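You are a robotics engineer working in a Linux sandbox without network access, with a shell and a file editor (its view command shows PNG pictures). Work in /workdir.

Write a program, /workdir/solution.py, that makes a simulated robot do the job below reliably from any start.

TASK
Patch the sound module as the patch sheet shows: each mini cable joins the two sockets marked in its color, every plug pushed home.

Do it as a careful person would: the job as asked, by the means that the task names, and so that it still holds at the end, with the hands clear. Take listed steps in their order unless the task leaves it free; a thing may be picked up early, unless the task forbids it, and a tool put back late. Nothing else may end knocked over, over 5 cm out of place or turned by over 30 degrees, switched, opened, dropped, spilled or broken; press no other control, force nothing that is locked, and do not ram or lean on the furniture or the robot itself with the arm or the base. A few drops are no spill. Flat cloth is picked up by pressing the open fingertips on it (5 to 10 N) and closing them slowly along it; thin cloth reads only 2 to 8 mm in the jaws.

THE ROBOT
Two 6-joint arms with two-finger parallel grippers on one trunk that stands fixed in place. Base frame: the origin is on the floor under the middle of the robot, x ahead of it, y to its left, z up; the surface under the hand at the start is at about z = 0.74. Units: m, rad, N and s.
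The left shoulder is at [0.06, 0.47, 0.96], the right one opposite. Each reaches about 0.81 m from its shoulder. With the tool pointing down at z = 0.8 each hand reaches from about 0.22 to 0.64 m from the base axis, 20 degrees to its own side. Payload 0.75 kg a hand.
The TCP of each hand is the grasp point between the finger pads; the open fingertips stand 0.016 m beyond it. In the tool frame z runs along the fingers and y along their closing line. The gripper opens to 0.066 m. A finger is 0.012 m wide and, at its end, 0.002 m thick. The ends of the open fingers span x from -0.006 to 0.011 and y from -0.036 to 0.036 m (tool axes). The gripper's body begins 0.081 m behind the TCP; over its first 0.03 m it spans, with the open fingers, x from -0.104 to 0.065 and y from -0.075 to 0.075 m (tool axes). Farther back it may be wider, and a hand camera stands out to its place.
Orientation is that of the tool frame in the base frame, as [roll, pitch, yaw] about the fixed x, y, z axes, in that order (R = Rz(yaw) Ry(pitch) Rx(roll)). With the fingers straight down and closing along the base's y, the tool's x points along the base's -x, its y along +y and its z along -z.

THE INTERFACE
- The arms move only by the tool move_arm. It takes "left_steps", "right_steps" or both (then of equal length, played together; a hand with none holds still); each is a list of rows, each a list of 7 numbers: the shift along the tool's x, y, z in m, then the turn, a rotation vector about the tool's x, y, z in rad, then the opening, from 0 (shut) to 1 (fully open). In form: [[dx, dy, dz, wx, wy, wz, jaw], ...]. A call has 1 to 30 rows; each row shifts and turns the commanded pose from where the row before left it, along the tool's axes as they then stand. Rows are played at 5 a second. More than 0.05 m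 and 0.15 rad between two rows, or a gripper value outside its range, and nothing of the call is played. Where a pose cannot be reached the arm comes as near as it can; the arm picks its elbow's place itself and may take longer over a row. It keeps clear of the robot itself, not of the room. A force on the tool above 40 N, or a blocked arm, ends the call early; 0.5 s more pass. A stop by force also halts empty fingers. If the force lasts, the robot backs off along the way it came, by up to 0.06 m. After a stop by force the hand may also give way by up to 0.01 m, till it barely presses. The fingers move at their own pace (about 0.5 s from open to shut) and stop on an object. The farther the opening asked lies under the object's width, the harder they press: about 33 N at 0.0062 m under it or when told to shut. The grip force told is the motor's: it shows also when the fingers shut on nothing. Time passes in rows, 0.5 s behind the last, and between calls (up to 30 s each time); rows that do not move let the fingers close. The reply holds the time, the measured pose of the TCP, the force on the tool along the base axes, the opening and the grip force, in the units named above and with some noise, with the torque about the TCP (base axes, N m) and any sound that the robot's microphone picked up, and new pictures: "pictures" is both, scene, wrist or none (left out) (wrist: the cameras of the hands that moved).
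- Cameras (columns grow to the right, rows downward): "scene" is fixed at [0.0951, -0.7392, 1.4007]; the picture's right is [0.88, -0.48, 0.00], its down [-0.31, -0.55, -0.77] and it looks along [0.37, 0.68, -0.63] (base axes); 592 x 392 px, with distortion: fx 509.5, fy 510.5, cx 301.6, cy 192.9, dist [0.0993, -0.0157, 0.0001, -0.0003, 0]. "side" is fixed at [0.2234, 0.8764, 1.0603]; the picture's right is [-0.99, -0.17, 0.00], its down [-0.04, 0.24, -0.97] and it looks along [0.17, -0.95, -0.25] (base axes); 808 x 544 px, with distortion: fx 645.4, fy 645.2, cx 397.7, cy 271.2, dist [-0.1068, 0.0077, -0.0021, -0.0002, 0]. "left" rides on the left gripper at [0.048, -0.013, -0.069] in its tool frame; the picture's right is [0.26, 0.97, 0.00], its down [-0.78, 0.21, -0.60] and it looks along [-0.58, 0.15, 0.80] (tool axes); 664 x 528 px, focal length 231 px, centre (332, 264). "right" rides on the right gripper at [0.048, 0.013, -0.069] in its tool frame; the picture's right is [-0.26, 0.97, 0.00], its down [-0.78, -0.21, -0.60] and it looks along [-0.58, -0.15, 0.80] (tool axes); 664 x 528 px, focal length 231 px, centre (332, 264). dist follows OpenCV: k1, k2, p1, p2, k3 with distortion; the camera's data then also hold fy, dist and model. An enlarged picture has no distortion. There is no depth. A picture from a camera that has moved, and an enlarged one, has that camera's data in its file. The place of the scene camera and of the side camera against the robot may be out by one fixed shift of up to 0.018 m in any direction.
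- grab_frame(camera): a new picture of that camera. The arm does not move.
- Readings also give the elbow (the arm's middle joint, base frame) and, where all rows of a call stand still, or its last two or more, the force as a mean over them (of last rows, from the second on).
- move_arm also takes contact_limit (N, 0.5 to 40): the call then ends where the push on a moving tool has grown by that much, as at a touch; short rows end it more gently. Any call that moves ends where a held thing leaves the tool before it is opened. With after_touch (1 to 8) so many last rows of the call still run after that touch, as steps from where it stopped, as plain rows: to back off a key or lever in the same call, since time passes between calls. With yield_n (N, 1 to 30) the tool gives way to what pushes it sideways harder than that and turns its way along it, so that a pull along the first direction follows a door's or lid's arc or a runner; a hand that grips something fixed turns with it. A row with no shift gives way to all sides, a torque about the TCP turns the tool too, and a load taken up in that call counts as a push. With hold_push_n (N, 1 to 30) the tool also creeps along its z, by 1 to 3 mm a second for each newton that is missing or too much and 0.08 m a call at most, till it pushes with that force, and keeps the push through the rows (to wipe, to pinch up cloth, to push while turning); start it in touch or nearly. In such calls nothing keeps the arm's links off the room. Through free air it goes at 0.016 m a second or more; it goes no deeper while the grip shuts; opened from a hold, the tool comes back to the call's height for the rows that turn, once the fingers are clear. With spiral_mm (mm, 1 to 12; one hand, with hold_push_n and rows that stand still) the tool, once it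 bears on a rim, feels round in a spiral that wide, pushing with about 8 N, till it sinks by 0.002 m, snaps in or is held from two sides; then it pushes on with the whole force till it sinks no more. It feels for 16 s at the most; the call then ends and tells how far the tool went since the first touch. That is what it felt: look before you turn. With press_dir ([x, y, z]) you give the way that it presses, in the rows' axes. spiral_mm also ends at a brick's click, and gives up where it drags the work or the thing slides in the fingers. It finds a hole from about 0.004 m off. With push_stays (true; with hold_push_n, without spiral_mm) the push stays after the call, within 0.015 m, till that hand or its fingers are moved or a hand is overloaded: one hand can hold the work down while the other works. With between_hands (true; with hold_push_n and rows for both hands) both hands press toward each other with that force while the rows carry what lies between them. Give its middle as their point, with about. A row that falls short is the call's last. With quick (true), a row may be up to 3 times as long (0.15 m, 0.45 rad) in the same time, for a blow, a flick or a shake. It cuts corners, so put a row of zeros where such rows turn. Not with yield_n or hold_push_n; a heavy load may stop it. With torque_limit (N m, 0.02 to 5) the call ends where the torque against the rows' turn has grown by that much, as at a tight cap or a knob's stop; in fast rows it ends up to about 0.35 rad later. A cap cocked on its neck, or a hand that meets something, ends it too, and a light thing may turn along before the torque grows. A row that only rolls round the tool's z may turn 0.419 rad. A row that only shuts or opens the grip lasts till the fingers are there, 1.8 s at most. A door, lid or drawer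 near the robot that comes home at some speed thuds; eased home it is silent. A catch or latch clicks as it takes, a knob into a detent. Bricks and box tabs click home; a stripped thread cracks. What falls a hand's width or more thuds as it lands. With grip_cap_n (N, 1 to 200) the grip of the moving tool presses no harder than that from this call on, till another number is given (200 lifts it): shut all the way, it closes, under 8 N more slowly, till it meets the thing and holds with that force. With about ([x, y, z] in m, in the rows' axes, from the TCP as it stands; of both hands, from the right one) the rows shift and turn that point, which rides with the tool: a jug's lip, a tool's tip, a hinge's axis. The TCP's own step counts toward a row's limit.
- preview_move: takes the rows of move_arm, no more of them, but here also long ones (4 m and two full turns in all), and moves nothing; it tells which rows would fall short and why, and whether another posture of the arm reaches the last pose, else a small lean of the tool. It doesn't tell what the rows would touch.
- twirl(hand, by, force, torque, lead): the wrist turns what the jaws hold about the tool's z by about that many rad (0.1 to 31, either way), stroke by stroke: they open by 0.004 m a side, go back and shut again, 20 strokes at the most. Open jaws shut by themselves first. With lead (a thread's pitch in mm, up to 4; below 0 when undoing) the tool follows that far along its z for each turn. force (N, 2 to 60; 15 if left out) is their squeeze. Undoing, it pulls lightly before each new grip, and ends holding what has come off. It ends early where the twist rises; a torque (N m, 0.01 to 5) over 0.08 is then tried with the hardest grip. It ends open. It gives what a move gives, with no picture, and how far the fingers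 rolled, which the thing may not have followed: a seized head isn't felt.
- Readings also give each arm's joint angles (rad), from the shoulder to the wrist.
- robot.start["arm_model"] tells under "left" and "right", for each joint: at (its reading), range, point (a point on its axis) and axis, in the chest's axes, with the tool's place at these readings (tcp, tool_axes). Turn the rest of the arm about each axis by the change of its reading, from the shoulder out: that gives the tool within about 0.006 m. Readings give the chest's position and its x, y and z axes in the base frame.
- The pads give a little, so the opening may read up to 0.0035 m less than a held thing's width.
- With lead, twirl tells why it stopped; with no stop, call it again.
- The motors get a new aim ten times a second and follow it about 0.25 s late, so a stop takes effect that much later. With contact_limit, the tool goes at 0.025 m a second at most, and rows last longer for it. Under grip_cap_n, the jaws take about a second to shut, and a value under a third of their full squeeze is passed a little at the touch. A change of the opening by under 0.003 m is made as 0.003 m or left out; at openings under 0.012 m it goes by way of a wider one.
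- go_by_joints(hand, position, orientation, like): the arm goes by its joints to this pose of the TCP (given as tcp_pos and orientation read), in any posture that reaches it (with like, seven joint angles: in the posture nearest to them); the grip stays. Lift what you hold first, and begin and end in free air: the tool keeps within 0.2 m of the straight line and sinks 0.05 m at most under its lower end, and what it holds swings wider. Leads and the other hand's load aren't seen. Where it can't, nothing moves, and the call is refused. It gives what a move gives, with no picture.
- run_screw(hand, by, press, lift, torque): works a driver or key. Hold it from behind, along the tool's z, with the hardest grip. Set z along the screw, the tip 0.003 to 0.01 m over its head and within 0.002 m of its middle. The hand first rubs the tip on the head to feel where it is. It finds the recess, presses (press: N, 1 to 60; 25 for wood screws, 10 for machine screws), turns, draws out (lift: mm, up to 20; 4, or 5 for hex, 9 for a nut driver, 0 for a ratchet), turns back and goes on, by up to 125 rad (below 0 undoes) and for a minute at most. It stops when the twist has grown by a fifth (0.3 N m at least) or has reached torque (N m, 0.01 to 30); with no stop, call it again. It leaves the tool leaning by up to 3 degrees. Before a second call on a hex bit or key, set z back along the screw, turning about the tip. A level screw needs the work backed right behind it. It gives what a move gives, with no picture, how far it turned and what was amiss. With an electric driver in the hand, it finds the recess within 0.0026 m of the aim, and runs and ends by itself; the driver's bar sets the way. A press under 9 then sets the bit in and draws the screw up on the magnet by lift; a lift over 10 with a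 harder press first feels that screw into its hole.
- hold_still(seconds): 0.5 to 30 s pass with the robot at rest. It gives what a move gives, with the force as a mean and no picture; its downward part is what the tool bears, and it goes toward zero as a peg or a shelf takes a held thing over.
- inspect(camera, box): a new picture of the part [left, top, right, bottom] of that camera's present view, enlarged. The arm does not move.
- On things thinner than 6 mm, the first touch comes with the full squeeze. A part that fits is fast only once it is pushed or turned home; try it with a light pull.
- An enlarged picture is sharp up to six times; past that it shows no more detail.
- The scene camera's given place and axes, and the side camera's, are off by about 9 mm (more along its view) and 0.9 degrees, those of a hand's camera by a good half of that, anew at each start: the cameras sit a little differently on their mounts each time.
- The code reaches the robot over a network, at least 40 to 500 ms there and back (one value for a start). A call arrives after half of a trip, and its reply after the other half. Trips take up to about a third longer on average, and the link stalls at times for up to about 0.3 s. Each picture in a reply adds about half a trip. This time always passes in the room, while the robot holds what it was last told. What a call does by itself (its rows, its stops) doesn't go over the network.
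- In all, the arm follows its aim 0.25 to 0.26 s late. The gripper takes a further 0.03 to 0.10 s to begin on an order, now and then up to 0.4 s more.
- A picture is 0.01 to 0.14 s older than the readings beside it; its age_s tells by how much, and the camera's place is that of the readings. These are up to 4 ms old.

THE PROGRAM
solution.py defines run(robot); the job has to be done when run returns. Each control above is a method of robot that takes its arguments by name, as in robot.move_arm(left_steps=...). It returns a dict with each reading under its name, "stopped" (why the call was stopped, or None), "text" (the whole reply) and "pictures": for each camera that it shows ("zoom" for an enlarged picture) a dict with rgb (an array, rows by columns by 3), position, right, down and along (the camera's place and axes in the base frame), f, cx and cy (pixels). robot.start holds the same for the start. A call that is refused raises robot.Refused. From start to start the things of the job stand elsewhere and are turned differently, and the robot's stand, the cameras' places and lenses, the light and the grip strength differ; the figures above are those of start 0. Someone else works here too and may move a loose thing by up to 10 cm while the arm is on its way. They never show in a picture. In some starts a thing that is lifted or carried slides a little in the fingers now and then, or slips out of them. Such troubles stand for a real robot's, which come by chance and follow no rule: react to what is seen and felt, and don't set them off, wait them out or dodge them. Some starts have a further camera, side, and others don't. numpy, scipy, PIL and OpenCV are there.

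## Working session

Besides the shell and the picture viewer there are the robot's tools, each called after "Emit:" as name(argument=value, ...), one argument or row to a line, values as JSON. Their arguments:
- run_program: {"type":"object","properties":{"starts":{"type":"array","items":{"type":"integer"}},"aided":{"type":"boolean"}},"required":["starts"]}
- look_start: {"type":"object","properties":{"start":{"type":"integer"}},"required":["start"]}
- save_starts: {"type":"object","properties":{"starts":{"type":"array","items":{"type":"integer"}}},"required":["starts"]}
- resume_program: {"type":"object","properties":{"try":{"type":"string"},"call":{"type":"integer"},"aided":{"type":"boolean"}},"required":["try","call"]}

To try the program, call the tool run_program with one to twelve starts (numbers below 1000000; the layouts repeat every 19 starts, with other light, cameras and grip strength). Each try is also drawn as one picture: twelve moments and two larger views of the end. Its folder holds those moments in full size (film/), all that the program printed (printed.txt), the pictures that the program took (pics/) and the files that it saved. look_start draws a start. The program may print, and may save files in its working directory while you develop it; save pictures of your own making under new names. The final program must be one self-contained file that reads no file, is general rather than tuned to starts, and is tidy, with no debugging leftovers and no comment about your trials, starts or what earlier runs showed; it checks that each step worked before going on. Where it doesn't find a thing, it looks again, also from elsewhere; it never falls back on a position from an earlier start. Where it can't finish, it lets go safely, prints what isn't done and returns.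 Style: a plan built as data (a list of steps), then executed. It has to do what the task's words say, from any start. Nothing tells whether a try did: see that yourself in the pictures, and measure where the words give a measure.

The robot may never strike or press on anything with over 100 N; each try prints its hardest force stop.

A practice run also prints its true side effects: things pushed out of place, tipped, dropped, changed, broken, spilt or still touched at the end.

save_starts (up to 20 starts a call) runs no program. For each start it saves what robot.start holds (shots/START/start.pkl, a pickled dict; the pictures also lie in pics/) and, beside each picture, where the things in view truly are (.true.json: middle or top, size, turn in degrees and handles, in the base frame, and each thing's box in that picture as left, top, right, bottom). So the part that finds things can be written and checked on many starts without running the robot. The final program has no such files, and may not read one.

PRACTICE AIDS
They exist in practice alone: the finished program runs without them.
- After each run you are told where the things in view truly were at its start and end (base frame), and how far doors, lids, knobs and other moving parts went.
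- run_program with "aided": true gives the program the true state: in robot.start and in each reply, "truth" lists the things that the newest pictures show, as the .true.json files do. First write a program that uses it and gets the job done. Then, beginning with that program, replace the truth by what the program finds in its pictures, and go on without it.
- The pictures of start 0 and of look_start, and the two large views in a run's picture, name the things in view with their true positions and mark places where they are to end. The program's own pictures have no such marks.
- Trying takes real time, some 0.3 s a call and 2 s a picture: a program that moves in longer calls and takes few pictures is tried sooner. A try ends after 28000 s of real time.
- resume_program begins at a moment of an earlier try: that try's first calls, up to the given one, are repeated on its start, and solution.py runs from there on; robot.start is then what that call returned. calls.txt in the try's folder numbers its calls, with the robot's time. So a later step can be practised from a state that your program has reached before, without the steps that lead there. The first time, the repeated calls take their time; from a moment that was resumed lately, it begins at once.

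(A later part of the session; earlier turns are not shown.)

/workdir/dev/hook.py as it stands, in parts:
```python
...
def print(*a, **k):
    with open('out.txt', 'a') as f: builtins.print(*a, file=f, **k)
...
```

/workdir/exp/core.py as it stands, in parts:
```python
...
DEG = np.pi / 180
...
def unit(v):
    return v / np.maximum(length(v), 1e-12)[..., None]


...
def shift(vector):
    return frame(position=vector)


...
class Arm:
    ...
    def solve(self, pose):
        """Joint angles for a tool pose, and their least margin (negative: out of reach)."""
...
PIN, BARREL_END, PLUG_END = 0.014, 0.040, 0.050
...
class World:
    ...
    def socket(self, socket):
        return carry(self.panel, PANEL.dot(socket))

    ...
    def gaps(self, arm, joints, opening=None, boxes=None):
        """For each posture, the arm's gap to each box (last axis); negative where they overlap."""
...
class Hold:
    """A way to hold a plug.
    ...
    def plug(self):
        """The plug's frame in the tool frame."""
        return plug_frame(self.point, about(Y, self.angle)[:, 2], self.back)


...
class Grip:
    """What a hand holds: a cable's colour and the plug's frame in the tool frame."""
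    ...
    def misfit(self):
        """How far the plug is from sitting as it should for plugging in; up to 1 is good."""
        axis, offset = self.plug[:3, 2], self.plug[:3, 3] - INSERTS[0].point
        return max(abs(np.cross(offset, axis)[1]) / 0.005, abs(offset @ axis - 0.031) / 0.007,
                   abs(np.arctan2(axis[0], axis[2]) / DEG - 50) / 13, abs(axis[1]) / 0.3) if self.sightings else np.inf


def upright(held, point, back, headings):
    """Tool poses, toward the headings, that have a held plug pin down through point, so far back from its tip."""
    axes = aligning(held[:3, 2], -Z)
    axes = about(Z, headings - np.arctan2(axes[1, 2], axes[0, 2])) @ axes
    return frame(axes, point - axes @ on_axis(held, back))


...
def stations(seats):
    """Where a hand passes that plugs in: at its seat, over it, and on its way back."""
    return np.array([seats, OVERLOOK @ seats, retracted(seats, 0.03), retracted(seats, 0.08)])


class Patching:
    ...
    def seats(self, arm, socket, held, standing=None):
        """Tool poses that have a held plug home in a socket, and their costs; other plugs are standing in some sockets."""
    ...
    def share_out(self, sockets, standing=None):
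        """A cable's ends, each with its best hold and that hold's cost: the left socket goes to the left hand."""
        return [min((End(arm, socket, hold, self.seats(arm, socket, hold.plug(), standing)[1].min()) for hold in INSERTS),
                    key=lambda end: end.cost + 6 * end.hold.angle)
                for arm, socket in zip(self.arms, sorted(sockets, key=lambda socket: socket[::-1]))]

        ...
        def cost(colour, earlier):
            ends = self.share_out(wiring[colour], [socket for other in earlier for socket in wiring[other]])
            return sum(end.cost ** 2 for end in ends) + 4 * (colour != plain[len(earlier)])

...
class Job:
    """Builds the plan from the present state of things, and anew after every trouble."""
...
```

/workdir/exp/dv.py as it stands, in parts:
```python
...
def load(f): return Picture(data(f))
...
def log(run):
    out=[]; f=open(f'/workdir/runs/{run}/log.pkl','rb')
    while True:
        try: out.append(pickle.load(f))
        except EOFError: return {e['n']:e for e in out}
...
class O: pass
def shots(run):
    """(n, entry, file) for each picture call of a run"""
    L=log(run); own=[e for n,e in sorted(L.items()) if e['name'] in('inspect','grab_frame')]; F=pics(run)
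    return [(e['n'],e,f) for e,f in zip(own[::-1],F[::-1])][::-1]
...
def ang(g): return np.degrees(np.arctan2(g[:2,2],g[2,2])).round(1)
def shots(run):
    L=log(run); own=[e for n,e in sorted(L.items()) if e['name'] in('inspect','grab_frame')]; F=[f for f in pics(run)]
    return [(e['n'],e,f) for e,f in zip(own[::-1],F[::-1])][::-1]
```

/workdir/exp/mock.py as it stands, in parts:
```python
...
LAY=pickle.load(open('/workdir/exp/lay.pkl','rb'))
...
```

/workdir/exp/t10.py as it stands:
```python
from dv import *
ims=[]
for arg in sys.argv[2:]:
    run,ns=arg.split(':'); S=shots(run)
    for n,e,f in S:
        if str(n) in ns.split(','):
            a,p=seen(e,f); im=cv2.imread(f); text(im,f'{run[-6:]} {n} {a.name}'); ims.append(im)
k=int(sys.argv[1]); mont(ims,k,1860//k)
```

View /workdir/v/a.png

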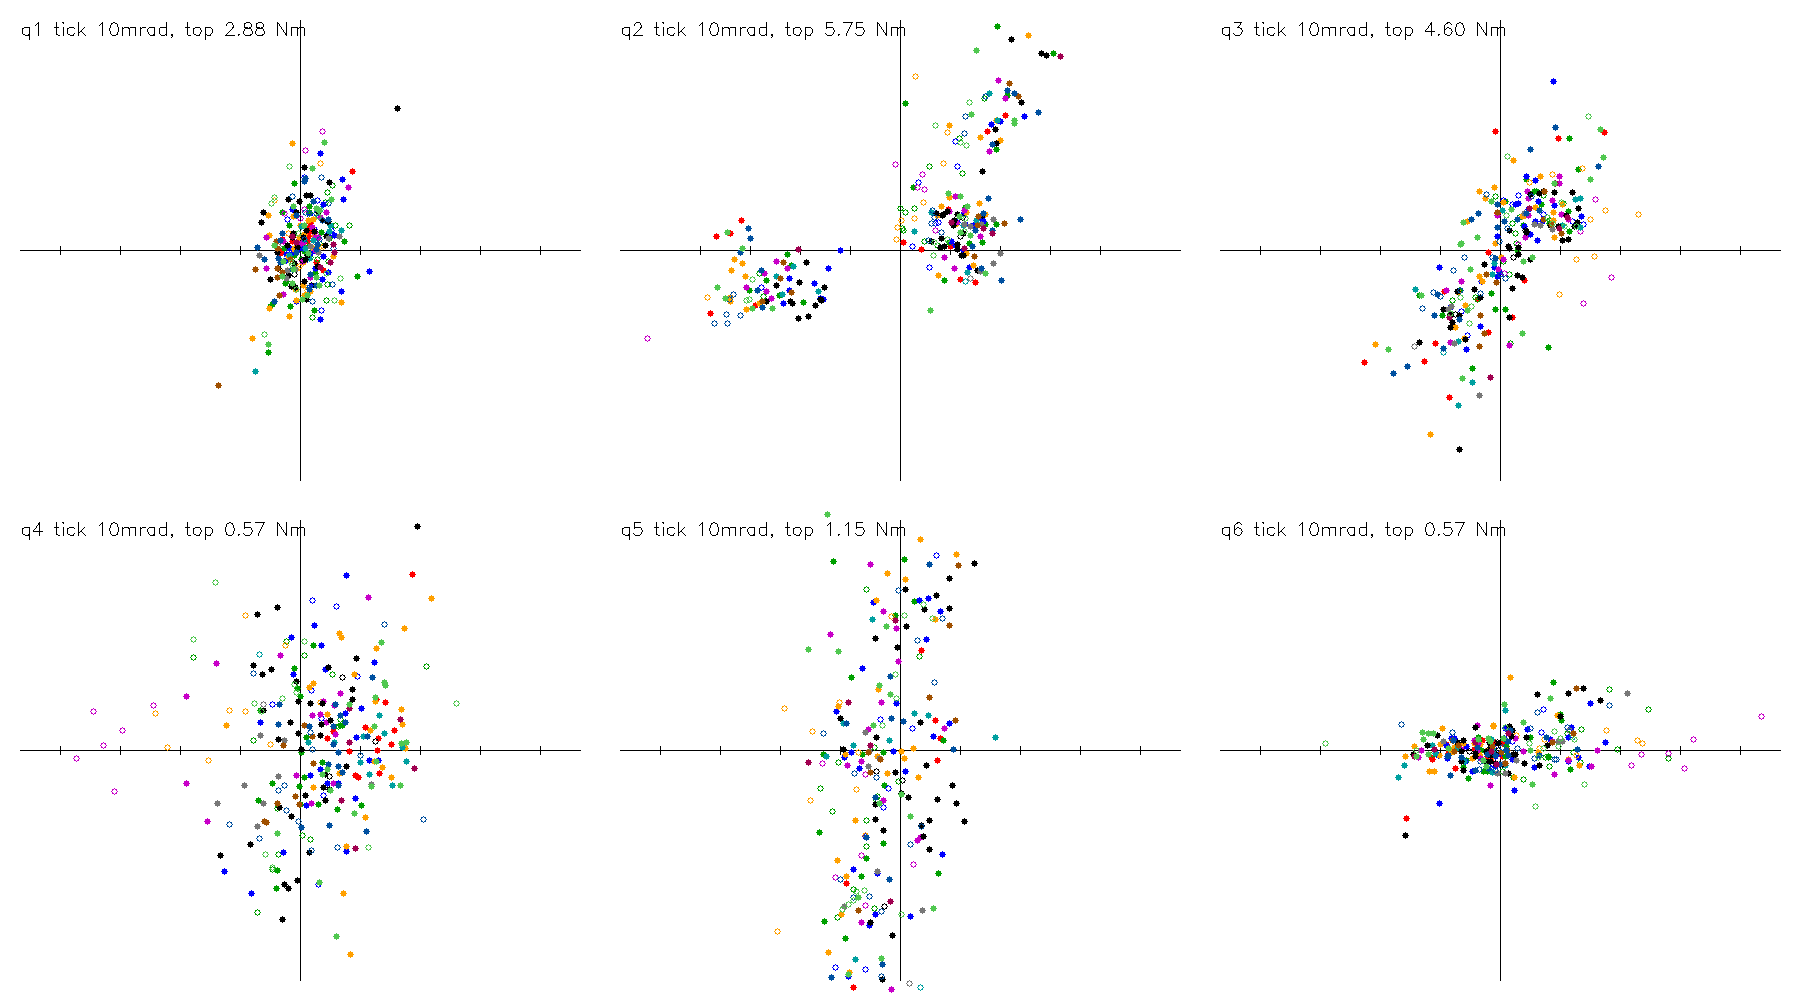

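```bash
cd /workdir/exp; cat mock.py | head -120; cat t23.py
```

```text
import sys; sys.path.insert(0,'/workdir/exp')
import core, pickle, time, traceback, numpy as np
from core import *
np.set_printoptions(precision=3, suppress=True, linewidth=190)
LAY=pickle.load(open('/workdir/exp/lay.pkl','rb'))
WIRING={'green':[(1,1),(1,2)],'yellow':[(1,0),(1,3)],'red':[(0,3),(2,4)],'purple':[(0,1),(1,4)],'blue':[(0,4),(2,5)],'orange':[(0,2),(1,5)]}
V='-v' in sys.argv; BAND='-b' in sys.argv
core.print=(lambda *a,**k: print(*a)) if V else (lambda *a,**k: print('    !',*a) if not str(a[0]).startswith(' ') else None)
class Fake:
    class Refused(Exception): pass
    def __init__(s,n):
        s.start=pickle.load(open(f'/workdir/shots/{n}/start.pkl','rb')); s.arms=[Arm(h,s.start) for h in HANDS]
        s.cmd={a.name:a.pose.copy() for a in s.arms}; s.t=0; s.job=None; s.worst={}; s.step=''; s.times={}; s.info=None; s.band=None; s.needs={}
    def tick(s,dt): s.t+=dt; s.times[s.step.split()[0]]=s.times.get(s.step.split()[0],0)+dt
    def reply(s,text=''):
        r=dict(text=text,stopped=None,time=s.t)
        for a in s.arms:
            T=a.links(a.joints)[0]
            r.update({a.name+'_tcp_pos':T[:3,3],a.name+'_orientation':Rotation.from_matrix(T[:3,:3]).as_euler('xyz'),a.name+'_opening':a.opening,a.name+'_wrist_force':[0,0,0]})
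        return r
    def note(s,k,v):
        if v<s.worst.get(k,(9,))[0]: s.worst[k]=(round(float(v),3),s.step,s.info)
    def move_arm(s,**kw):
        n=max(len(kw.get(a.name+'_steps',[])) for a in s.arms); assert 1<=n<=30,n
        pressing=sys._getframe(2).f_code.co_name=='press'
        for i in range(n):
            for a in s.arms:
                if a.name+'_steps' in kw:
                    row=np.array(kw[a.name+'_steps'][i]); assert length(row[:3])<=.05 and length(row[3:6])<=.15 and 0<=row[6]<=1,(row,s.step)
                    s.cmd[a.name]=s.cmd[a.name]@frame(rotation(row[3:6]),row[:3]); q,m=a.solve(s.cmd[a.name])
                    a.joints=np.clip(a.joints,q-a.play(q),q+a.play(q)); a.opening=row[6]*.066 or .0095
                    s.info=(a.name,[sys._getframe(k).f_code.co_name for k in (2,3,4)],i,n,q.round(2).tolist()); s.note('margin',m)
                    if not pressing and s.job.world.panel is not None:
                        g=s.job.world.gaps(a,a.joints)
                        if 'pick' not in s.step: s.note('table',g[0])
                        s.note('deck',g[1:4].min()); s.note('module',g[4:6].min())
                        if len(g)>7: s.note('plugs',g[6:-1].min() if a.opening<.02 else 1)
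                        if len(g)>6: s.note('sheet',g[-1])
            s.note('arms',gap_between(s.arms,[a.joints for a in s.arms]))
            s.band_step()
        s.tick(n/5+0.8)
        return s.reply('snap' if pressing and n==7 else '')
    def band_step(s):
        J=s.job; G=[a.grip for a in J.arms]; col=[g.colour for g in G if g]
        if not col or not BAND: s.band=None; return
        plugs=[]
        for a,g in zip(s.arms,G):
            if g: plugs.append(a.links(a.joints)[0]@g.plug)
            else:
                k=[k for k in J.world.seated if J.world.entered[k]==col[0]]
                if not k: s.band=None; return
                plugs.append(plug_frame(J.world.socket(k[0]),-Z,PIN))
        E=np.array([on_axis(p,PLUG_END+.012) for p in plugs]); S=[a.spheres(a.joints) for a in s.arms]
        C=np.vstack([c for c,r in S]); R=np.hstack([r for c,r in S])+.001
        if s.band is None: s.band=np.linspace(E[0],E[1],40); s.prev=(E,C)
        E0,C0=s.prev; n=int(max(abs(C-C0).max(),abs(E-E0).max())/.002)+2; B=s.band
        for f in np.linspace(0,1,n+1)[1:]:
            c=C0+(C-C0)*f; B[[0,-1]]=E0+(E-E0)*f
            for it in range(3):
                for _ in range(2): B[1:-1]=(B[:-2]+B[2:]+B[1:-1])/3
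                d=B[1:-1,None]-c; l=length(d); B[1:-1]+=(d/l[...,None]*(R-l).clip(0)[...,None]).sum(1)
            w=np.r_[0,np.cumsum(length(np.diff(B,axis=0)))]; B=np.transpose([np.interp(np.linspace(0,w[-1],40),w,x) for x in B.T])
        s.band=B; s.prev=(E,C); need=w[-1]+.024; s.needs.setdefault(s.step,[]).append(round(need*1000))
        if not (s.info[1][1]=='straight' and s.info[1][2]=='take_hanging'): s.note('-need',-need)
    def grab_frame(s,camera): pass
    def hold_still(s,seconds): s.tick(seconds+.3); return s.reply()
class Pic:
    def __init__(s,pose): s.pose=pose
    def likeness(s,c): return np.zeros((8,8),np.float32)
    def pixel(s,p): return p[...,:2]*0
def trial(n,seed=0):
    rng=np.random.default_rng(n+100*seed); L=LAY[n]; robot=Fake(n); job=robot.job=Job(robot)
    def look(arm,target=None,size=0):
        robot.tick(.4)
        if target is not None:
            px=arm.lens.pixel(carry(inverse(arm.pose@arm.mount),target)); robot.note('view',min(px.min(),(arm.lens.size-px).min())/1000)
        return Pic(arm.pose@arm.mount)
    job.rig.look=look
    PANEL.find=lambda p,g,s,m=(): inverse(p.pose)@L['panel']; PANEL.last=(0,0,0); core.find_mount=lambda p,m,o: m
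    def read_sheet():
        guess=frame(about(Y,-SHEET_SLOPE),job.world.panel[:3,3]+(0.22,0,0.135)); job.world.sheet=guess@shift(0.04*Z)
        arm=sorted(job.arms,key=lambda arm:-arm.side*guess[1,3])[0]; other=job.rig.other(arm)
        job.rig.route({arm:job.survey.view(arm,guess[:3,3],0.36,60*DEG),other:other.home}); job.world.sheet=L['sheet']; job.world.wiring=WIRING
    job.survey.read_sheet=read_sheet
    lying={c:[plug_frame(np.array(p),about(Z,np.radians(y-90))[:,0],0.025) for p,y in v.items()] for c,v in L['plugs'].items()}
    for c in WIRING: lying.setdefault(c,[plug_frame(np.array([.38,-.4,.745]),-X,.025)])
    hang={}
    def plugs_in(picture,colour,plane,spread,*a):
        holders=[a for a in job.arms if a.grip]
        if 'draw_out' in robot.step or 'push_home' in robot.step: return [plug_frame(job.world.socket(k),-Z,PIN) for k in WIRING[colour]]
        if holders:
            if 0 not in hang or length(hang[0][:3,2]-plane[:3,0])>1e-3: hang[0]=plug_frame(plane[:3,3]+rng.normal(size=3)*(.025,.025,.005)*(1 if spread>.05 else .4),unit(-Z+rng.normal(size=3)*.12),PLUG_MIDDLE)
            return [hang[0]]
        return [p for p in lying[colour] if length(on_axis(p,PLUG_MIDDLE)[:2]-plane[:2,3])<spread+.01]
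    core.plugs_in=plugs_in
    def fit_grip(arm,picture):
        g=arm.grip
        if not hasattr(g,'seen'): g.seen=1; g.sightings=[0]; g.plug=plug_frame(on_axis(g.plug,.033),unit(g.plug[:3,2]+(.03,0,-.03)+rng.normal(size=3)*(.03,.1,.03)),.033+rng.normal()*.0015)
        return True
    core.fit_grip=fit_grip
    t0=time.process_time()
    def named(step):
        def f(*a):
            robot.step=f"{step.action.__name__} {step.subject} "+' '.join(f'{e.arm.name[0]}{e.socket}{round(float(e.hold.angle)/DEG)}' for e in a[:1] if isinstance(e,End))
            if V: print(robot.step)
            step.action(*a)
        return step._replace(action=f)
    while plan:=job.plan(): job.perform([named(s) for s in plan])
    robot.step='finish'; job.finish()
    print(n,'seated',len(job.world.seated),'t',round(robot.t),'cpu',round(time.process_time()-t0),dict(job.troubles),''.join(c[0] for c in job.patching.order))
    lim=dict(margin=-.03,table=.005,deck=.01,module=.001,plugs=.003,sheet=.01,arms=.02,view=.03); lim["-need"]=-.28
    print('    ',{k:v for k,v in robot.worst.items() if v[0]<lim[k]})
    if V: print(*[f'{k} {v[::2]}' for k,v in robot.needs.items() if max(v)>275],sep='\n')
    return robot
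Arm.give=lambda s,f: np.zeros(6)
if __name__=='__main__':
    for n in [int(a) for a in sys.argv[1:] if a.isdigit()] or range(19):
        try: r=trial(n)
        except Exception: print(n,traceback.format_exc(limit=-3))
    print({k:round(v) for k,v in r.times.items()})
from dv import *
import mock
LAY=mock.LAY
for n in range(19):
    r=mock.Fake(n); job=Job(r); W=job.world; W.panel=LAY[n]['panel']; W.sheet=LAY[n]['sheet']; W.wiring=mock.WIRING; P=job.patching; out=[]
    for c,so in W.wiring.items():
        for e in P.share_out(so):
            poses,costs=P.seats(e.arm,e.socket,e.hold.plug()); k=costs.argmin(); q,m=e.arm.solve(poses[k]); g=W.gaps(e.arm,q,0.0095)
            out.append(f'{-110+5*k:4d}/{round(float(e.hold.angle)/DEG)}/{costs[k]:3.1f}/{min(99,round(1e3*g[6:-1].min())) if len(g)>7 else 99:<2d}')
        for s in so: W.entered[s]=c
    print(f'{n:2d}',W.panel[:2,3].round(2),*out)
```

```bash
cd /workdir/exp; cat > t37.py <<'E'
from dv import *
import mock
def job_at(run,n):
    L=log(run); e=L[n]; r=O(); r.start=pickle.load(open(f'/workdir/runs/{run}/start.pkl','rb')); job=Job(r)
    vars(job.world).update(e['world']); job.patching.order=e['order']; job.patching.panel_seen={a:e['panel_seen'][a.name] for a in job.arms if a.name in e['panel_seen']}
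    for a,v in zip(job.arms,e['arms']):
        vars(a).update(v)
        if a.grip: g=Grip(None,None); vars(g).update(a.grip); a.grip=g
    return job
if __name__=='__main__':
  for run,ns in (('028_start7',(58,75,90,105)),('028_start5',(40,55,74,157))):
    for n in ns:
        job=job_at(run,n); P=job.patching; W=job.world
        for end in P.share_out(W.wiring['green'])[1:]:
            g=end.arm.grip; poses,c=P.seats(end.arm,end.socket,g.plug); k=c.argmin(); q,m=end.arm.solve(stations(poses[k]))
            print(run,n,W.panel[:3,3],round(float(end.hold.angle)/DEG),end.cost.round(1),ang(g.plug),round(g.misfit(),2),c[k].round(1),-110+5*k,m.round(2),q[0].round(2),W.gaps(end.arm,q,.02).min(0).round(3))
  for n,L in mock.LAY.items() if isinstance(mock.LAY,dict) else enumerate(mock.LAY): print(n,L['panel'][:2,3].round(3),end='; ')
E
python3 t37.py; python3 t23.py
```

```text
028_start7 58 [0.523 0.097 0.785] 48 inf [47.5 -6.5] 0.25 inf -110 [-0.3  -0.35 -0.3  -0.31] [ 0.96  1.39  0.2  -0.28  2.35  2.87] [0.059 0.097 0.155 0.393 0.028 0.165 0.212]
028_start7 75 [0.523 0.097 0.785] 48 inf [45. -7.] 0.39 inf -110 [-0.3  -0.32 -0.3  -0.3 ] [ 0.95  1.38  0.2  -0.26  2.31  2.9 ] [0.056 0.099 0.155 0.394 0.029 0.16  0.211]
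028_start7 90 [0.523 0.097 0.785] 48 inf [43.5  8.9] 0.5 inf -110 [-0.3 -0.3 -0.3 -0.3] [ 0.95  1.38  0.2  -0.25  2.29  2.61] [0.054 0.1   0.155 0.396 0.03  0.156 0.202]
028_start7 105 [0.523 0.097 0.785] 48 inf [50.3 -7.6] 0.44 inf -110 [-0.3  -0.39 -0.31 -0.34] [ 0.96  1.4   0.2  -0.3   2.38  2.86] [0.06  0.094 0.155 0.392 0.025 0.17  0.213]
028_start5 40 [0.523 0.091 0.785] 56 4.3 [49.  -8.2] 0.64 inf -110 [-0.3  -0.37 -0.3  -0.33] [ 0.95  1.4   0.2  -0.29  2.37  2.88] [0.06  0.096 0.155 0.394 0.028 0.165 0.219]
028_start5 55 [0.523 0.091 0.785] 56 4.3 [41.9 -5.8] 0.62 inf -110 [-0.3 -0.3 -0.3 -0.3] [ 0.95  1.38  0.2  -0.24  2.27  2.9 ] [0.053 0.101 0.155 0.396 0.031 0.153 0.215]
028_start5 74 [0.523 0.091 0.785] 56 4.3 [59.2  2. ] 1.17 inf -110 [-0.4  -0.5  -0.42 -0.45] [ 0.96  1.43  0.2  -0.38  2.5   2.67] [0.062 0.086 0.155 0.392 0.026 0.166 0.217]
028_start5 157 [0.523 0.091 0.785] 56 4.3 [59.5 -8.1] 0.73 5.3 40 [ 0.    0.08 -0.01  0.01] [ 0.96  1.17  0.8  -0.99  0.27  1.19] [ 0.044  0.149  0.146  0.344 -0.001  0.026  0.104]
0 [ 0.464 -0.002]; 1 [ 0.38  -0.106]; 2 [0.408 0.046]; 3 [0.527 0.034]; 4 [0.426 0.036]; 5 [0.511 0.092]; 6 [ 0.491 -0.01 ]; 7 [0.525 0.082]; 8 [ 0.399 -0.103]; 9 [0.32  0.102]; 10 [0.433 0.103]; 11 [ 0.38  -0.025]; 12 [ 0.501 -0.102]; 13 [0.471 0.051]; 14 [ 0.488 -0.037]; 15 [0.386 0.054]; 16 [0.462 0.006]; 17 [0.423 0.116]; 18 [ 0.473 -0.049];  0 [ 0.46 -0.  ]   -5/48/1.3/99   20/48/1.3/99   -5/48/1.3/25   10/48/1.3/24  -20/48/1.2/31   75/48/1.8/48  -10/48/1.3/32   80/48/1.9/25  -15/48/3.4/10   75/48/1.7/34    0/48/2.0/18   75/48/1.8/26
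 1 [ 0.38 -0.11]  -20/48/1.3/99   15/48/1.3/99  -20/48/1.3/31   15/48/1.4/24  -40/48/1.6/30   70/48/1.8/46  -30/48/1.7/31   75/48/1.8/28  -80/48/8.4/-7   65/48/1.7/33  -15/48/4.1/8    70/48/1.7/29
 2 [0.41 0.05]  -10/48/1.3/99   25/48/1.4/99  -10/48/1.4/24   20/48/1.3/30  -20/48/1.3/32   15/48/1.8/18  -15/48/1.3/32   20/48/1.6/23   -5/48/1.9/19   80/48/1.9/35   -5/48/2.0/19   20/48/1.7/23
 3 [0.53 0.03]    0/48/1.2/99   35/48/2.2/99  -70/48/1.7/33   20/48/1.5/30  -15/48/1.3/32   65/48/1.9/47   -5/48/1.3/33   75/48/1.8/24  -15/48/2.5/14   70/48/1.7/34   -5/48/1.7/19   75/48/1.8/24
 4 [0.43 0.04]   -5/48/1.3/99   25/48/1.3/99   -5/48/1.4/22   15/48/1.3/28  -15/48/1.3/32   80/48/1.9/49  -10/48/1.3/33   20/48/1.7/22   -5/48/2.1/19   80/48/1.8/35   -5/48/1.9/19   15/48/1.9/18
 5 [0.51 0.09]    5/48/1.3/99   45/52/3.6/99  -65/48/1.7/33   35/48/2.1/32   -5/48/1.3/33   30/48/2.3/28    0/48/1.3/33   20/48/1.9/19    0/48/1.9/19   65/48/2.0/33    0/48/1.8/19   75/48/1.8/26
 6 [ 0.49 -0.01]   -5/48/1.2/99   20/48/1.4/99   -5/48/1.4/22   10/48/1.2/26  -20/48/1.3/32   75/48/1.7/49  -10/48/1.3/33   75/48/1.9/25  -20/48/3.3/10   70/48/1.7/34   -5/48/1.9/19   75/48/1.8/25
 7 [0.52 0.08]    5/48/1.3/99   45/52/3.8/99  -65/48/1.7/33   35/48/2.3/32   -5/48/1.3/33   25/48/2.2/26    0/48/1.3/33   20/48/1.7/21   -5/48/1.9/18   65/48/1.9/33    0/48/1.8/20   75/48/1.8/25
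 8 [ 0.4 -0.1]  -20/48/1.2/99   10/48/1.3/99  -15/48/1.3/28   10/48/1.3/25  -35/48/1.7/31   70/48/1.8/47  -20/48/1.3/32   75/48/1.8/26  -30/56/6.9/3    65/48/1.7/33  -15/48/2.9/11   70/48/1.7/27
 9 [0.32 0.1 ]  -80/48/2.1/99   40/48/1.7/99  -80/48/2.4/34   30/48/1.8/31  -85/48/5.2/5    25/48/1.5/24  -85/48/4.7/5    30/48/1.9/28  -90/48/9.0/-5   25/48/1.6/24  -90/48/7.3/-5   30/48/2.0/28
10 [0.43 0.1 ]    0/48/1.3/99   40/48/2.3/99   -5/48/1.5/22   30/48/1.5/31  -10/48/1.3/33   20/48/1.7/22  -10/48/1.3/33   20/48/1.4/22    0/48/1.8/21   15/48/1.8/17   -5/48/1.9/18   20/48/1.7/22
11 [ 0.38 -0.03]  -15/48/1.3/99   20/48/1.3/99  -15/48/1.3/28   15/48/1.3/27  -25/48/1.4/31   80/48/1.9/49  -25/48/1.6/31   25/52/1.4/25  -20/48/3.5/8    75/48/1.8/34   -5/48/2.9/17   25/48/1.8/24
12 [ 0.5 -0.1]  -25/48/1.7/99    5/48/1.2/99  -15/48/1.4/24    0/48/1.3/25  -40/48/2.4/31   70/48/1.7/49  -20/48/1.3/32   70/48/1.8/24  -45/56/8.2/0    65/48/1.6/34  -20/48/2.9/14   65/48/1.7/26
13 [0.47 0.05]    0/48/1.3/99   30/48/1.8/99   -5/48/1.6/21   20/48/1.3/30  -15/48/1.3/32   75/48/1.8/49   -5/48/1.3/33   15/48/1.6/19   -5/48/1.9/19   75/48/1.8/34   -5/48/1.8/19   15/48/1.9/19
14 [ 0.49 -0.04]  -10/48/1.2/99   15/48/1.3/99   -5/48/1.3/23   10/48/1.3/25  -25/48/1.4/31   75/48/1.7/48  -10/48/1.2/32   75/48/1.8/25  -25/48/4.6/6    70/48/1.7/34  -10/48/2.2/14   70/48/1.8/27
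15 [0.39 0.05]  -10/48/1.3/99   25/48/1.4/99  -10/48/1.3/25   20/48/1.2/29  -20/48/1.5/32   20/48/1.8/21  -20/48/1.4/32   20/48/1.6/21   -5/48/2.5/18   85/48/1.9/35   -5/48/2.5/18   20/48/1.7/21
16 [0.46 0.01]   -5/48/1.3/99   20/48/1.3/99   -5/48/1.4/24   15/48/1.3/27  -15/48/1.3/32   75/48/1.8/48  -10/48/1.3/32   80/48/1.9/24  -15/48/3.0/11   75/48/1.7/34   -5/48/2.0/17   75/48/1.9/26
17 [0.42 0.12]   -5/48/1.3/99   45/48/2.4/99   -5/48/1.3/26   30/48/1.7/30  -15/48/1.3/32   25/48/1.9/20  -10/48/1.2/32   25/48/1.8/20   10/48/1.9/22   80/48/1.8/34    0/48/2.0/17   85/48/2.0/24
18 [ 0.47 -0.05]  -10/48/1.2/99   10/48/1.2/99  -10/48/1.4/23    5/48/1.3/25  -25/48/1.5/32   75/48/1.8/49  -10/48/1.3/33   75/48/1.9/24  -25/48/4.3/8    70/48/1.7/34  -10/48/2.0/17   70/48/1.8/26
```

```bash
cd /workdir/exp; grep -h "^   panel" ../runs/028_start{5,0,1,2,18}/out.txt | tr '\n' ' '; grep SHORT ../runs/028_*/out.txt | cut -c1-200; python3 - <<'E'
from t37 import *
st=pickle.load(open('/workdir/runs/028_start5/start.pkl','rb'))
for j in st['arm_model']['right']['joints']: print(j['at'],j['range'])
L=log('028_start5')
for n in range(188,202):
    a=L[n+1]['arms'][1]
    if L[n]['name']=='move_arm': print(n,a['joints'].round(2),a['pose'][:3,3],(a['lead']*1e3).round(), L[n]['text'].split('right_joint angles: ')[1].split('\n')[0])
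job=job_at('028_start7',90); W=job.world; arm=job.arms[1]
for d in (-0.015,0,0.015):
  W.panel=shift(d*unit(np.array([.62,.78,0])))@mock.LAY[7]['panel']
  for th in (44,48,52,56,60):
    H=np.arange(20,80,2)*DEG; poses=upright(Hold(th*DEG,.031,.009).plug(),W.socket((1,2)),PIN,H); q,m=arm.solve(poses)
    k=m.argmax(); k2=q[:,1].argmin(); print(d,th,round(H[k]/DEG),m[k].round(3),q[k].round(2),'radial',q[k2].round(2),W.gaps(arm,q[k],.02)[4].round(3))
E
```

```text
   panel [-12.   -0.4   3.7] 284 0.85    panel [-15.    6.2  -6.6] 185 0.84    panel [-4.6  3.  -0.4] 253 0.81    panel [ 5.8 -7.2  0.5] 279 0.93    panel [-13.1  -6.3  -9.8] 295 0.91    panel [ 3.1 -2.7 -9.7] 297 0.94    panel [ 8.3 -0.5 -0.4] 301 0.86    panel [ 7.3 -5.1 -7.6] 273 0.89    panel [-8.   0.4 -5.8] 296 0.89    panel [-6.9  5.4 -5.2] 230 0.97    panel [-6.1  3.4 -6. ] 142 0.75    panel [-9.   0.5 -6.7] 282 0.86    panel [-7.   6.9 -4.5] 281 0.96 ../runs/028_start5/out.txt:   SHORT 199 n: row 2 (row 2: joint 2 at its end (1 is at the shoulder); short by 0.011 m and 0.017 rad)Traceback (most recent call last):
  File "<stdin>", line 3, in <module>
KeyError: 'joints'
```

```bash
cd /workdir/exp; python3 - <<'E'
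from t37 import *
st=pickle.load(open('/workdir/runs/028_start5/start.pkl','rb'))
print(str(st['arm_model']['right'])[:1200])
L=log('028_start5')
for n in range(188,202):
    a=L[n+1]['arms'][1]
    if L[n]['name']=='move_arm': print(n,a['joints'].round(2),a['pose'][:3,3],(a['lead']*1e3).round(), L[n]['text'].split('right_joint angles: ')[1].split('\n')[0])
job=job_at('028_start7',90); W=job.world; arm=job.arms[1]
for d in (-0.015,0,0.015):
  W.panel=shift(d*unit(np.array([.62,.78,0])))@mock.LAY[7]['panel']
  for th in (44,48,52,56,60):
    H=np.arange(20,80,2)*DEG; poses=upright(Hold(th*DEG,.031,.009).plug(),W.socket((1,2)),PIN,H); q,m=arm.solve(poses)
    k=m.argmax(); k2=q[:,1].argmin(); print(d,th,round(H[k]/DEG),m[k].round(3),q[k].round(2),'radial',q[k2].round(2),W.gaps(arm,q[k],.02)[4].round(3))
E
```

```text
{'at': [1.0636, 0.36984, 0.0, 0.9704, -0.00105, 1.81183, 1.06343], 'range': [[-3.05433, 3.05433], [-1.81514, 1.22173], [0.0, 0.0], [0.03491, 3.10669], [-3.05433, 3.05433], [-1.8326, 2.19911], [-3.05433, 3.05433]], 'point': [[0.06, -0.47, -0.048], [0.06, -0.47, 0.0], [0.06, -0.47, 0.0], [0.1396, -0.3267, 0.2582], [0.2342, -0.1565, 0.3039], [0.2815, -0.0714, 0.3268], [0.2811, -0.0724, 0.222]], 'axis': [[0.0, 0.0, 1.0], [-0.8741, 0.4858, 0.0], [0.0, 0.0, 0.0], [-0.8741, 0.4858, 0.0], [0.4729, 0.8509, 0.2286], [-0.874, 0.486, -0.001], [-0.0041, -0.0095, -0.9999]], 'slides': [False, False, False, False, False, False, False], 'tcp': [0.2808, -0.0733, 0.127], 'tool_axes': [[-1.0, 0.0009, 0.0033], [0.0009, 1.0, -0.0095], [-0.0033, -0.0095, -0.9999]]}
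188 [ 0.98  1.07  0.86 -0.92  0.3   1.14] [0.509 0.119 0.849] [-1. 25. -7.  2. -5. -2.] [0.984, 1.068, 0.0, 0.855, -0.913, 0.305, 1.127]
190 [ 1.    1.14  0.79 -1.04  0.34  1.2 ] [0.51  0.122 0.823] [ 3. 24. -7. -2.  3.  2.] [0.998, 1.147, 0.0, 0.789, -1.028, 0.34, 1.192]
192 [ 1.    1.15  0.79 -0.99  0.34  1.14] [0.508 0.122 0.817] [ 0. 24. -0.  3. -6. -2.] [0.998, 1.152, 0.0, 0.787, -0.986, 0.342, 1.141]
194 [ 1.    1.14  0.79 -0.98  0.34  1.14] [0.508 0.124 0.825] [ -0. -25.  -1.   3.  -2.  -2.] [0.998, 1.143, 0.0, 0.785, -0.976, 0.34, 1.133]
196 [ 1.    1.17  0.78 -1.1   0.32  1.24] [0.509 0.124 0.81 ] [-0. 28.  6. -3. -4. 12.] [0.998, 1.175, 0.0, 0.782, -1.093, 0.319, 1.232]
199 [ 1.    1.18  0.8  -1.16  0.31  1.31] [0.509 0.122 0.801] [  4.  45.  12.  39.   1. -38.] [0.998, 1.183, 0.0, 0.796, -1.159, 0.312, 1.306]
200 [ 1.    1.18  0.81 -1.2   0.3   1.35] [0.508 0.122 0.801] [  0.   2.  -8.  35.   9. -36.] [0.998, 1.182, 0.0, 0.803, -1.194, 0.304, 1.342]
-0.015 44 52 0.046 [ 0.89  1.12  0.72  0.03  0.53 -0.04] radial [ 0.89  1.12  0.72  0.03  0.53 -0.04] 0.009
-0.015 48 52 0.085 [ 0.89  1.08  0.84  0.04  0.38 -0.05] radial [ 0.89  1.08  0.84  0.04  0.38 -0.05] 0.01
-0.015 52 40 0.09 [ 0.95  1.08  0.89 -0.62  0.34  0.74] radial [ 0.89  1.06  0.93  0.06  0.25 -0.08] 0.01
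-0.015 56 36 0.084 [ 0.97  1.08  0.93 -1.01  0.33  1.18] radial [ 0.89  1.05  1.    0.14  0.12 -0.15] 0.007
-0.015 60 68 0.09 [ 0.8   1.08  0.97  1.35  0.34 -1.54] radial [ 0.89  1.04  1.05  1.63  0.02 -1.64] 0.001
0 44 52 -0.078 [ 0.89  1.25  0.47  0.02  0.66 -0.03] radial [ 0.89  1.25  0.47  0.02  0.66 -0.03] 0.009
0 48 52 -0.004 [ 0.89  1.17  0.65  0.03  0.48 -0.04] radial [ 0.89  1.17  0.65  0.03  0.48 -0.04] 0.01
0 52 52 0.035 [ 0.89  1.14  0.77  0.05  0.33 -0.06] radial [ 0.89  1.14  0.77  0.05  0.33 -0.06] 0.01
0 56 62 0.038 [ 0.84  1.13  0.82  0.74  0.3  -0.86] radial [ 0.89  1.11  0.86  0.09  0.19 -0.1 ] 0.007
0 60 66 0.033 [ 0.81  1.14  0.85  1.16  0.32 -1.32] radial [ 0.89  1.1   0.93  0.26  0.07 -0.27] 0.001
0.015 44 20 -0.3 [ 1.01  1.38  0.2  -0.54  0.98  0.83] radial [ 1.01  1.38  0.2  -0.54  0.98  0.83] 0.01
0.015 48 52 -0.202 [ 0.89  1.35  0.3   0.02  0.66 -0.03] radial [ 0.89  1.35  0.3   0.02  0.66 -0.03] 0.01
0.015 52 52 -0.07 [ 0.89  1.24  0.56  0.04  0.44 -0.05] radial [ 0.89  1.24  0.56  0.04  0.44 -0.05] 0.01
0.015 56 52 -0.027 [ 0.89  1.2   0.69  0.06  0.28 -0.07] radial [ 0.89  1.2   0.69  0.06  0.28 -0.07] 0.007
0.015 60 60 -0.021 [ 0.85  1.19  0.74  0.8   0.24 -0.89] radial [ 0.89  1.18  0.77  0.12  0.15 -0.13] 0.001
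```

```bash
cd /workdir/exp; sed -n '/\[79 t=104/,/\[96 t=126/p' ../runs/028_start18/out.txt | cut -c1-200; python3 - <<'E'
from dv import *
S=shots('028_start18'); print([(n,e['kw']['camera']) for n,e,f in S if 78<n<97])
E
python3 t10.py 4 028_start18:80,82,84,90,91,95,96,97
```

```text
[79 t=104 cpu=15 w=17:37:18] push_home ('right', (1, 2), 48)
   grip 0.89 [  1.9   2.8 -29.9] [58.4  4.3]
   pin [-1.2 -0.6 -3.6] [-5.5 -8.3] 135 0.78 [-4.  -4.8  7.8] 2
   push 30 False [ -1.2  -2.6 -10.4] [1.8 3.  4.1]
   grip 0.85 [  2.5   4.7 -22.7] [44.7  7.1]
   pin [ 1.9  0.4 -9.5] [4.7 0.3] 128 0.69 [1.8 3.  4.1] 1
   push 37 False [ 0.3 -0.2 -4.5] [0.7 0.7 3.5]
   grip 0.8 [  2.6   4.1 -22.6] [39.5  3.8]
   pin [  4.9   1.1 -12.3] [9.6 1.4] 116 0.63 [0.7 0.7 3.5] 1
green: the green plug did not go home
[86 t=112 cpu=16 w=17:38:47] recover green
[88 t=114 cpu=16 w=17:39:03] hover
   hover 2.6 0.024
   panel [-6.1  3.4 -6. ] 142 0.75
[90 t=118 cpu=16 w=17:39:29] push_home ('right', (1, 2), 48)
   home [-10.2 -47.6  86.9] 0.0 [ 0.27  0.24 -0.93] [-4.2 -2.4  1.5]
   STOPPED 92 stopped in row 5 (right hand): the force on the tool passed its limit at 40 N (the readings are from after the stop); the commanded pose is now the measured one
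green: a move ended early (stopped in row 5 (right hand): the force on the tool passed its limit at 40 N (the readings are from after the stop); the commanded pose is now the measured one)
[92 t=120 cpu=17 w=17:39:50] recover green
[94 t=124 cpu=17 w=17:40:24] draw_out ('left', (1, 1), 48)
   grip 0.81 [ -0.9   0.7 -30.2] [54.7 -1.3]
[96 t=126 cpu=17 w=17:40:44] take_hanging right
[(79, 'right'), (80, 'right'), (82, 'right'), (84, 'right'), (90, 'right'), (91, 'right'), (96, 'left')]
```

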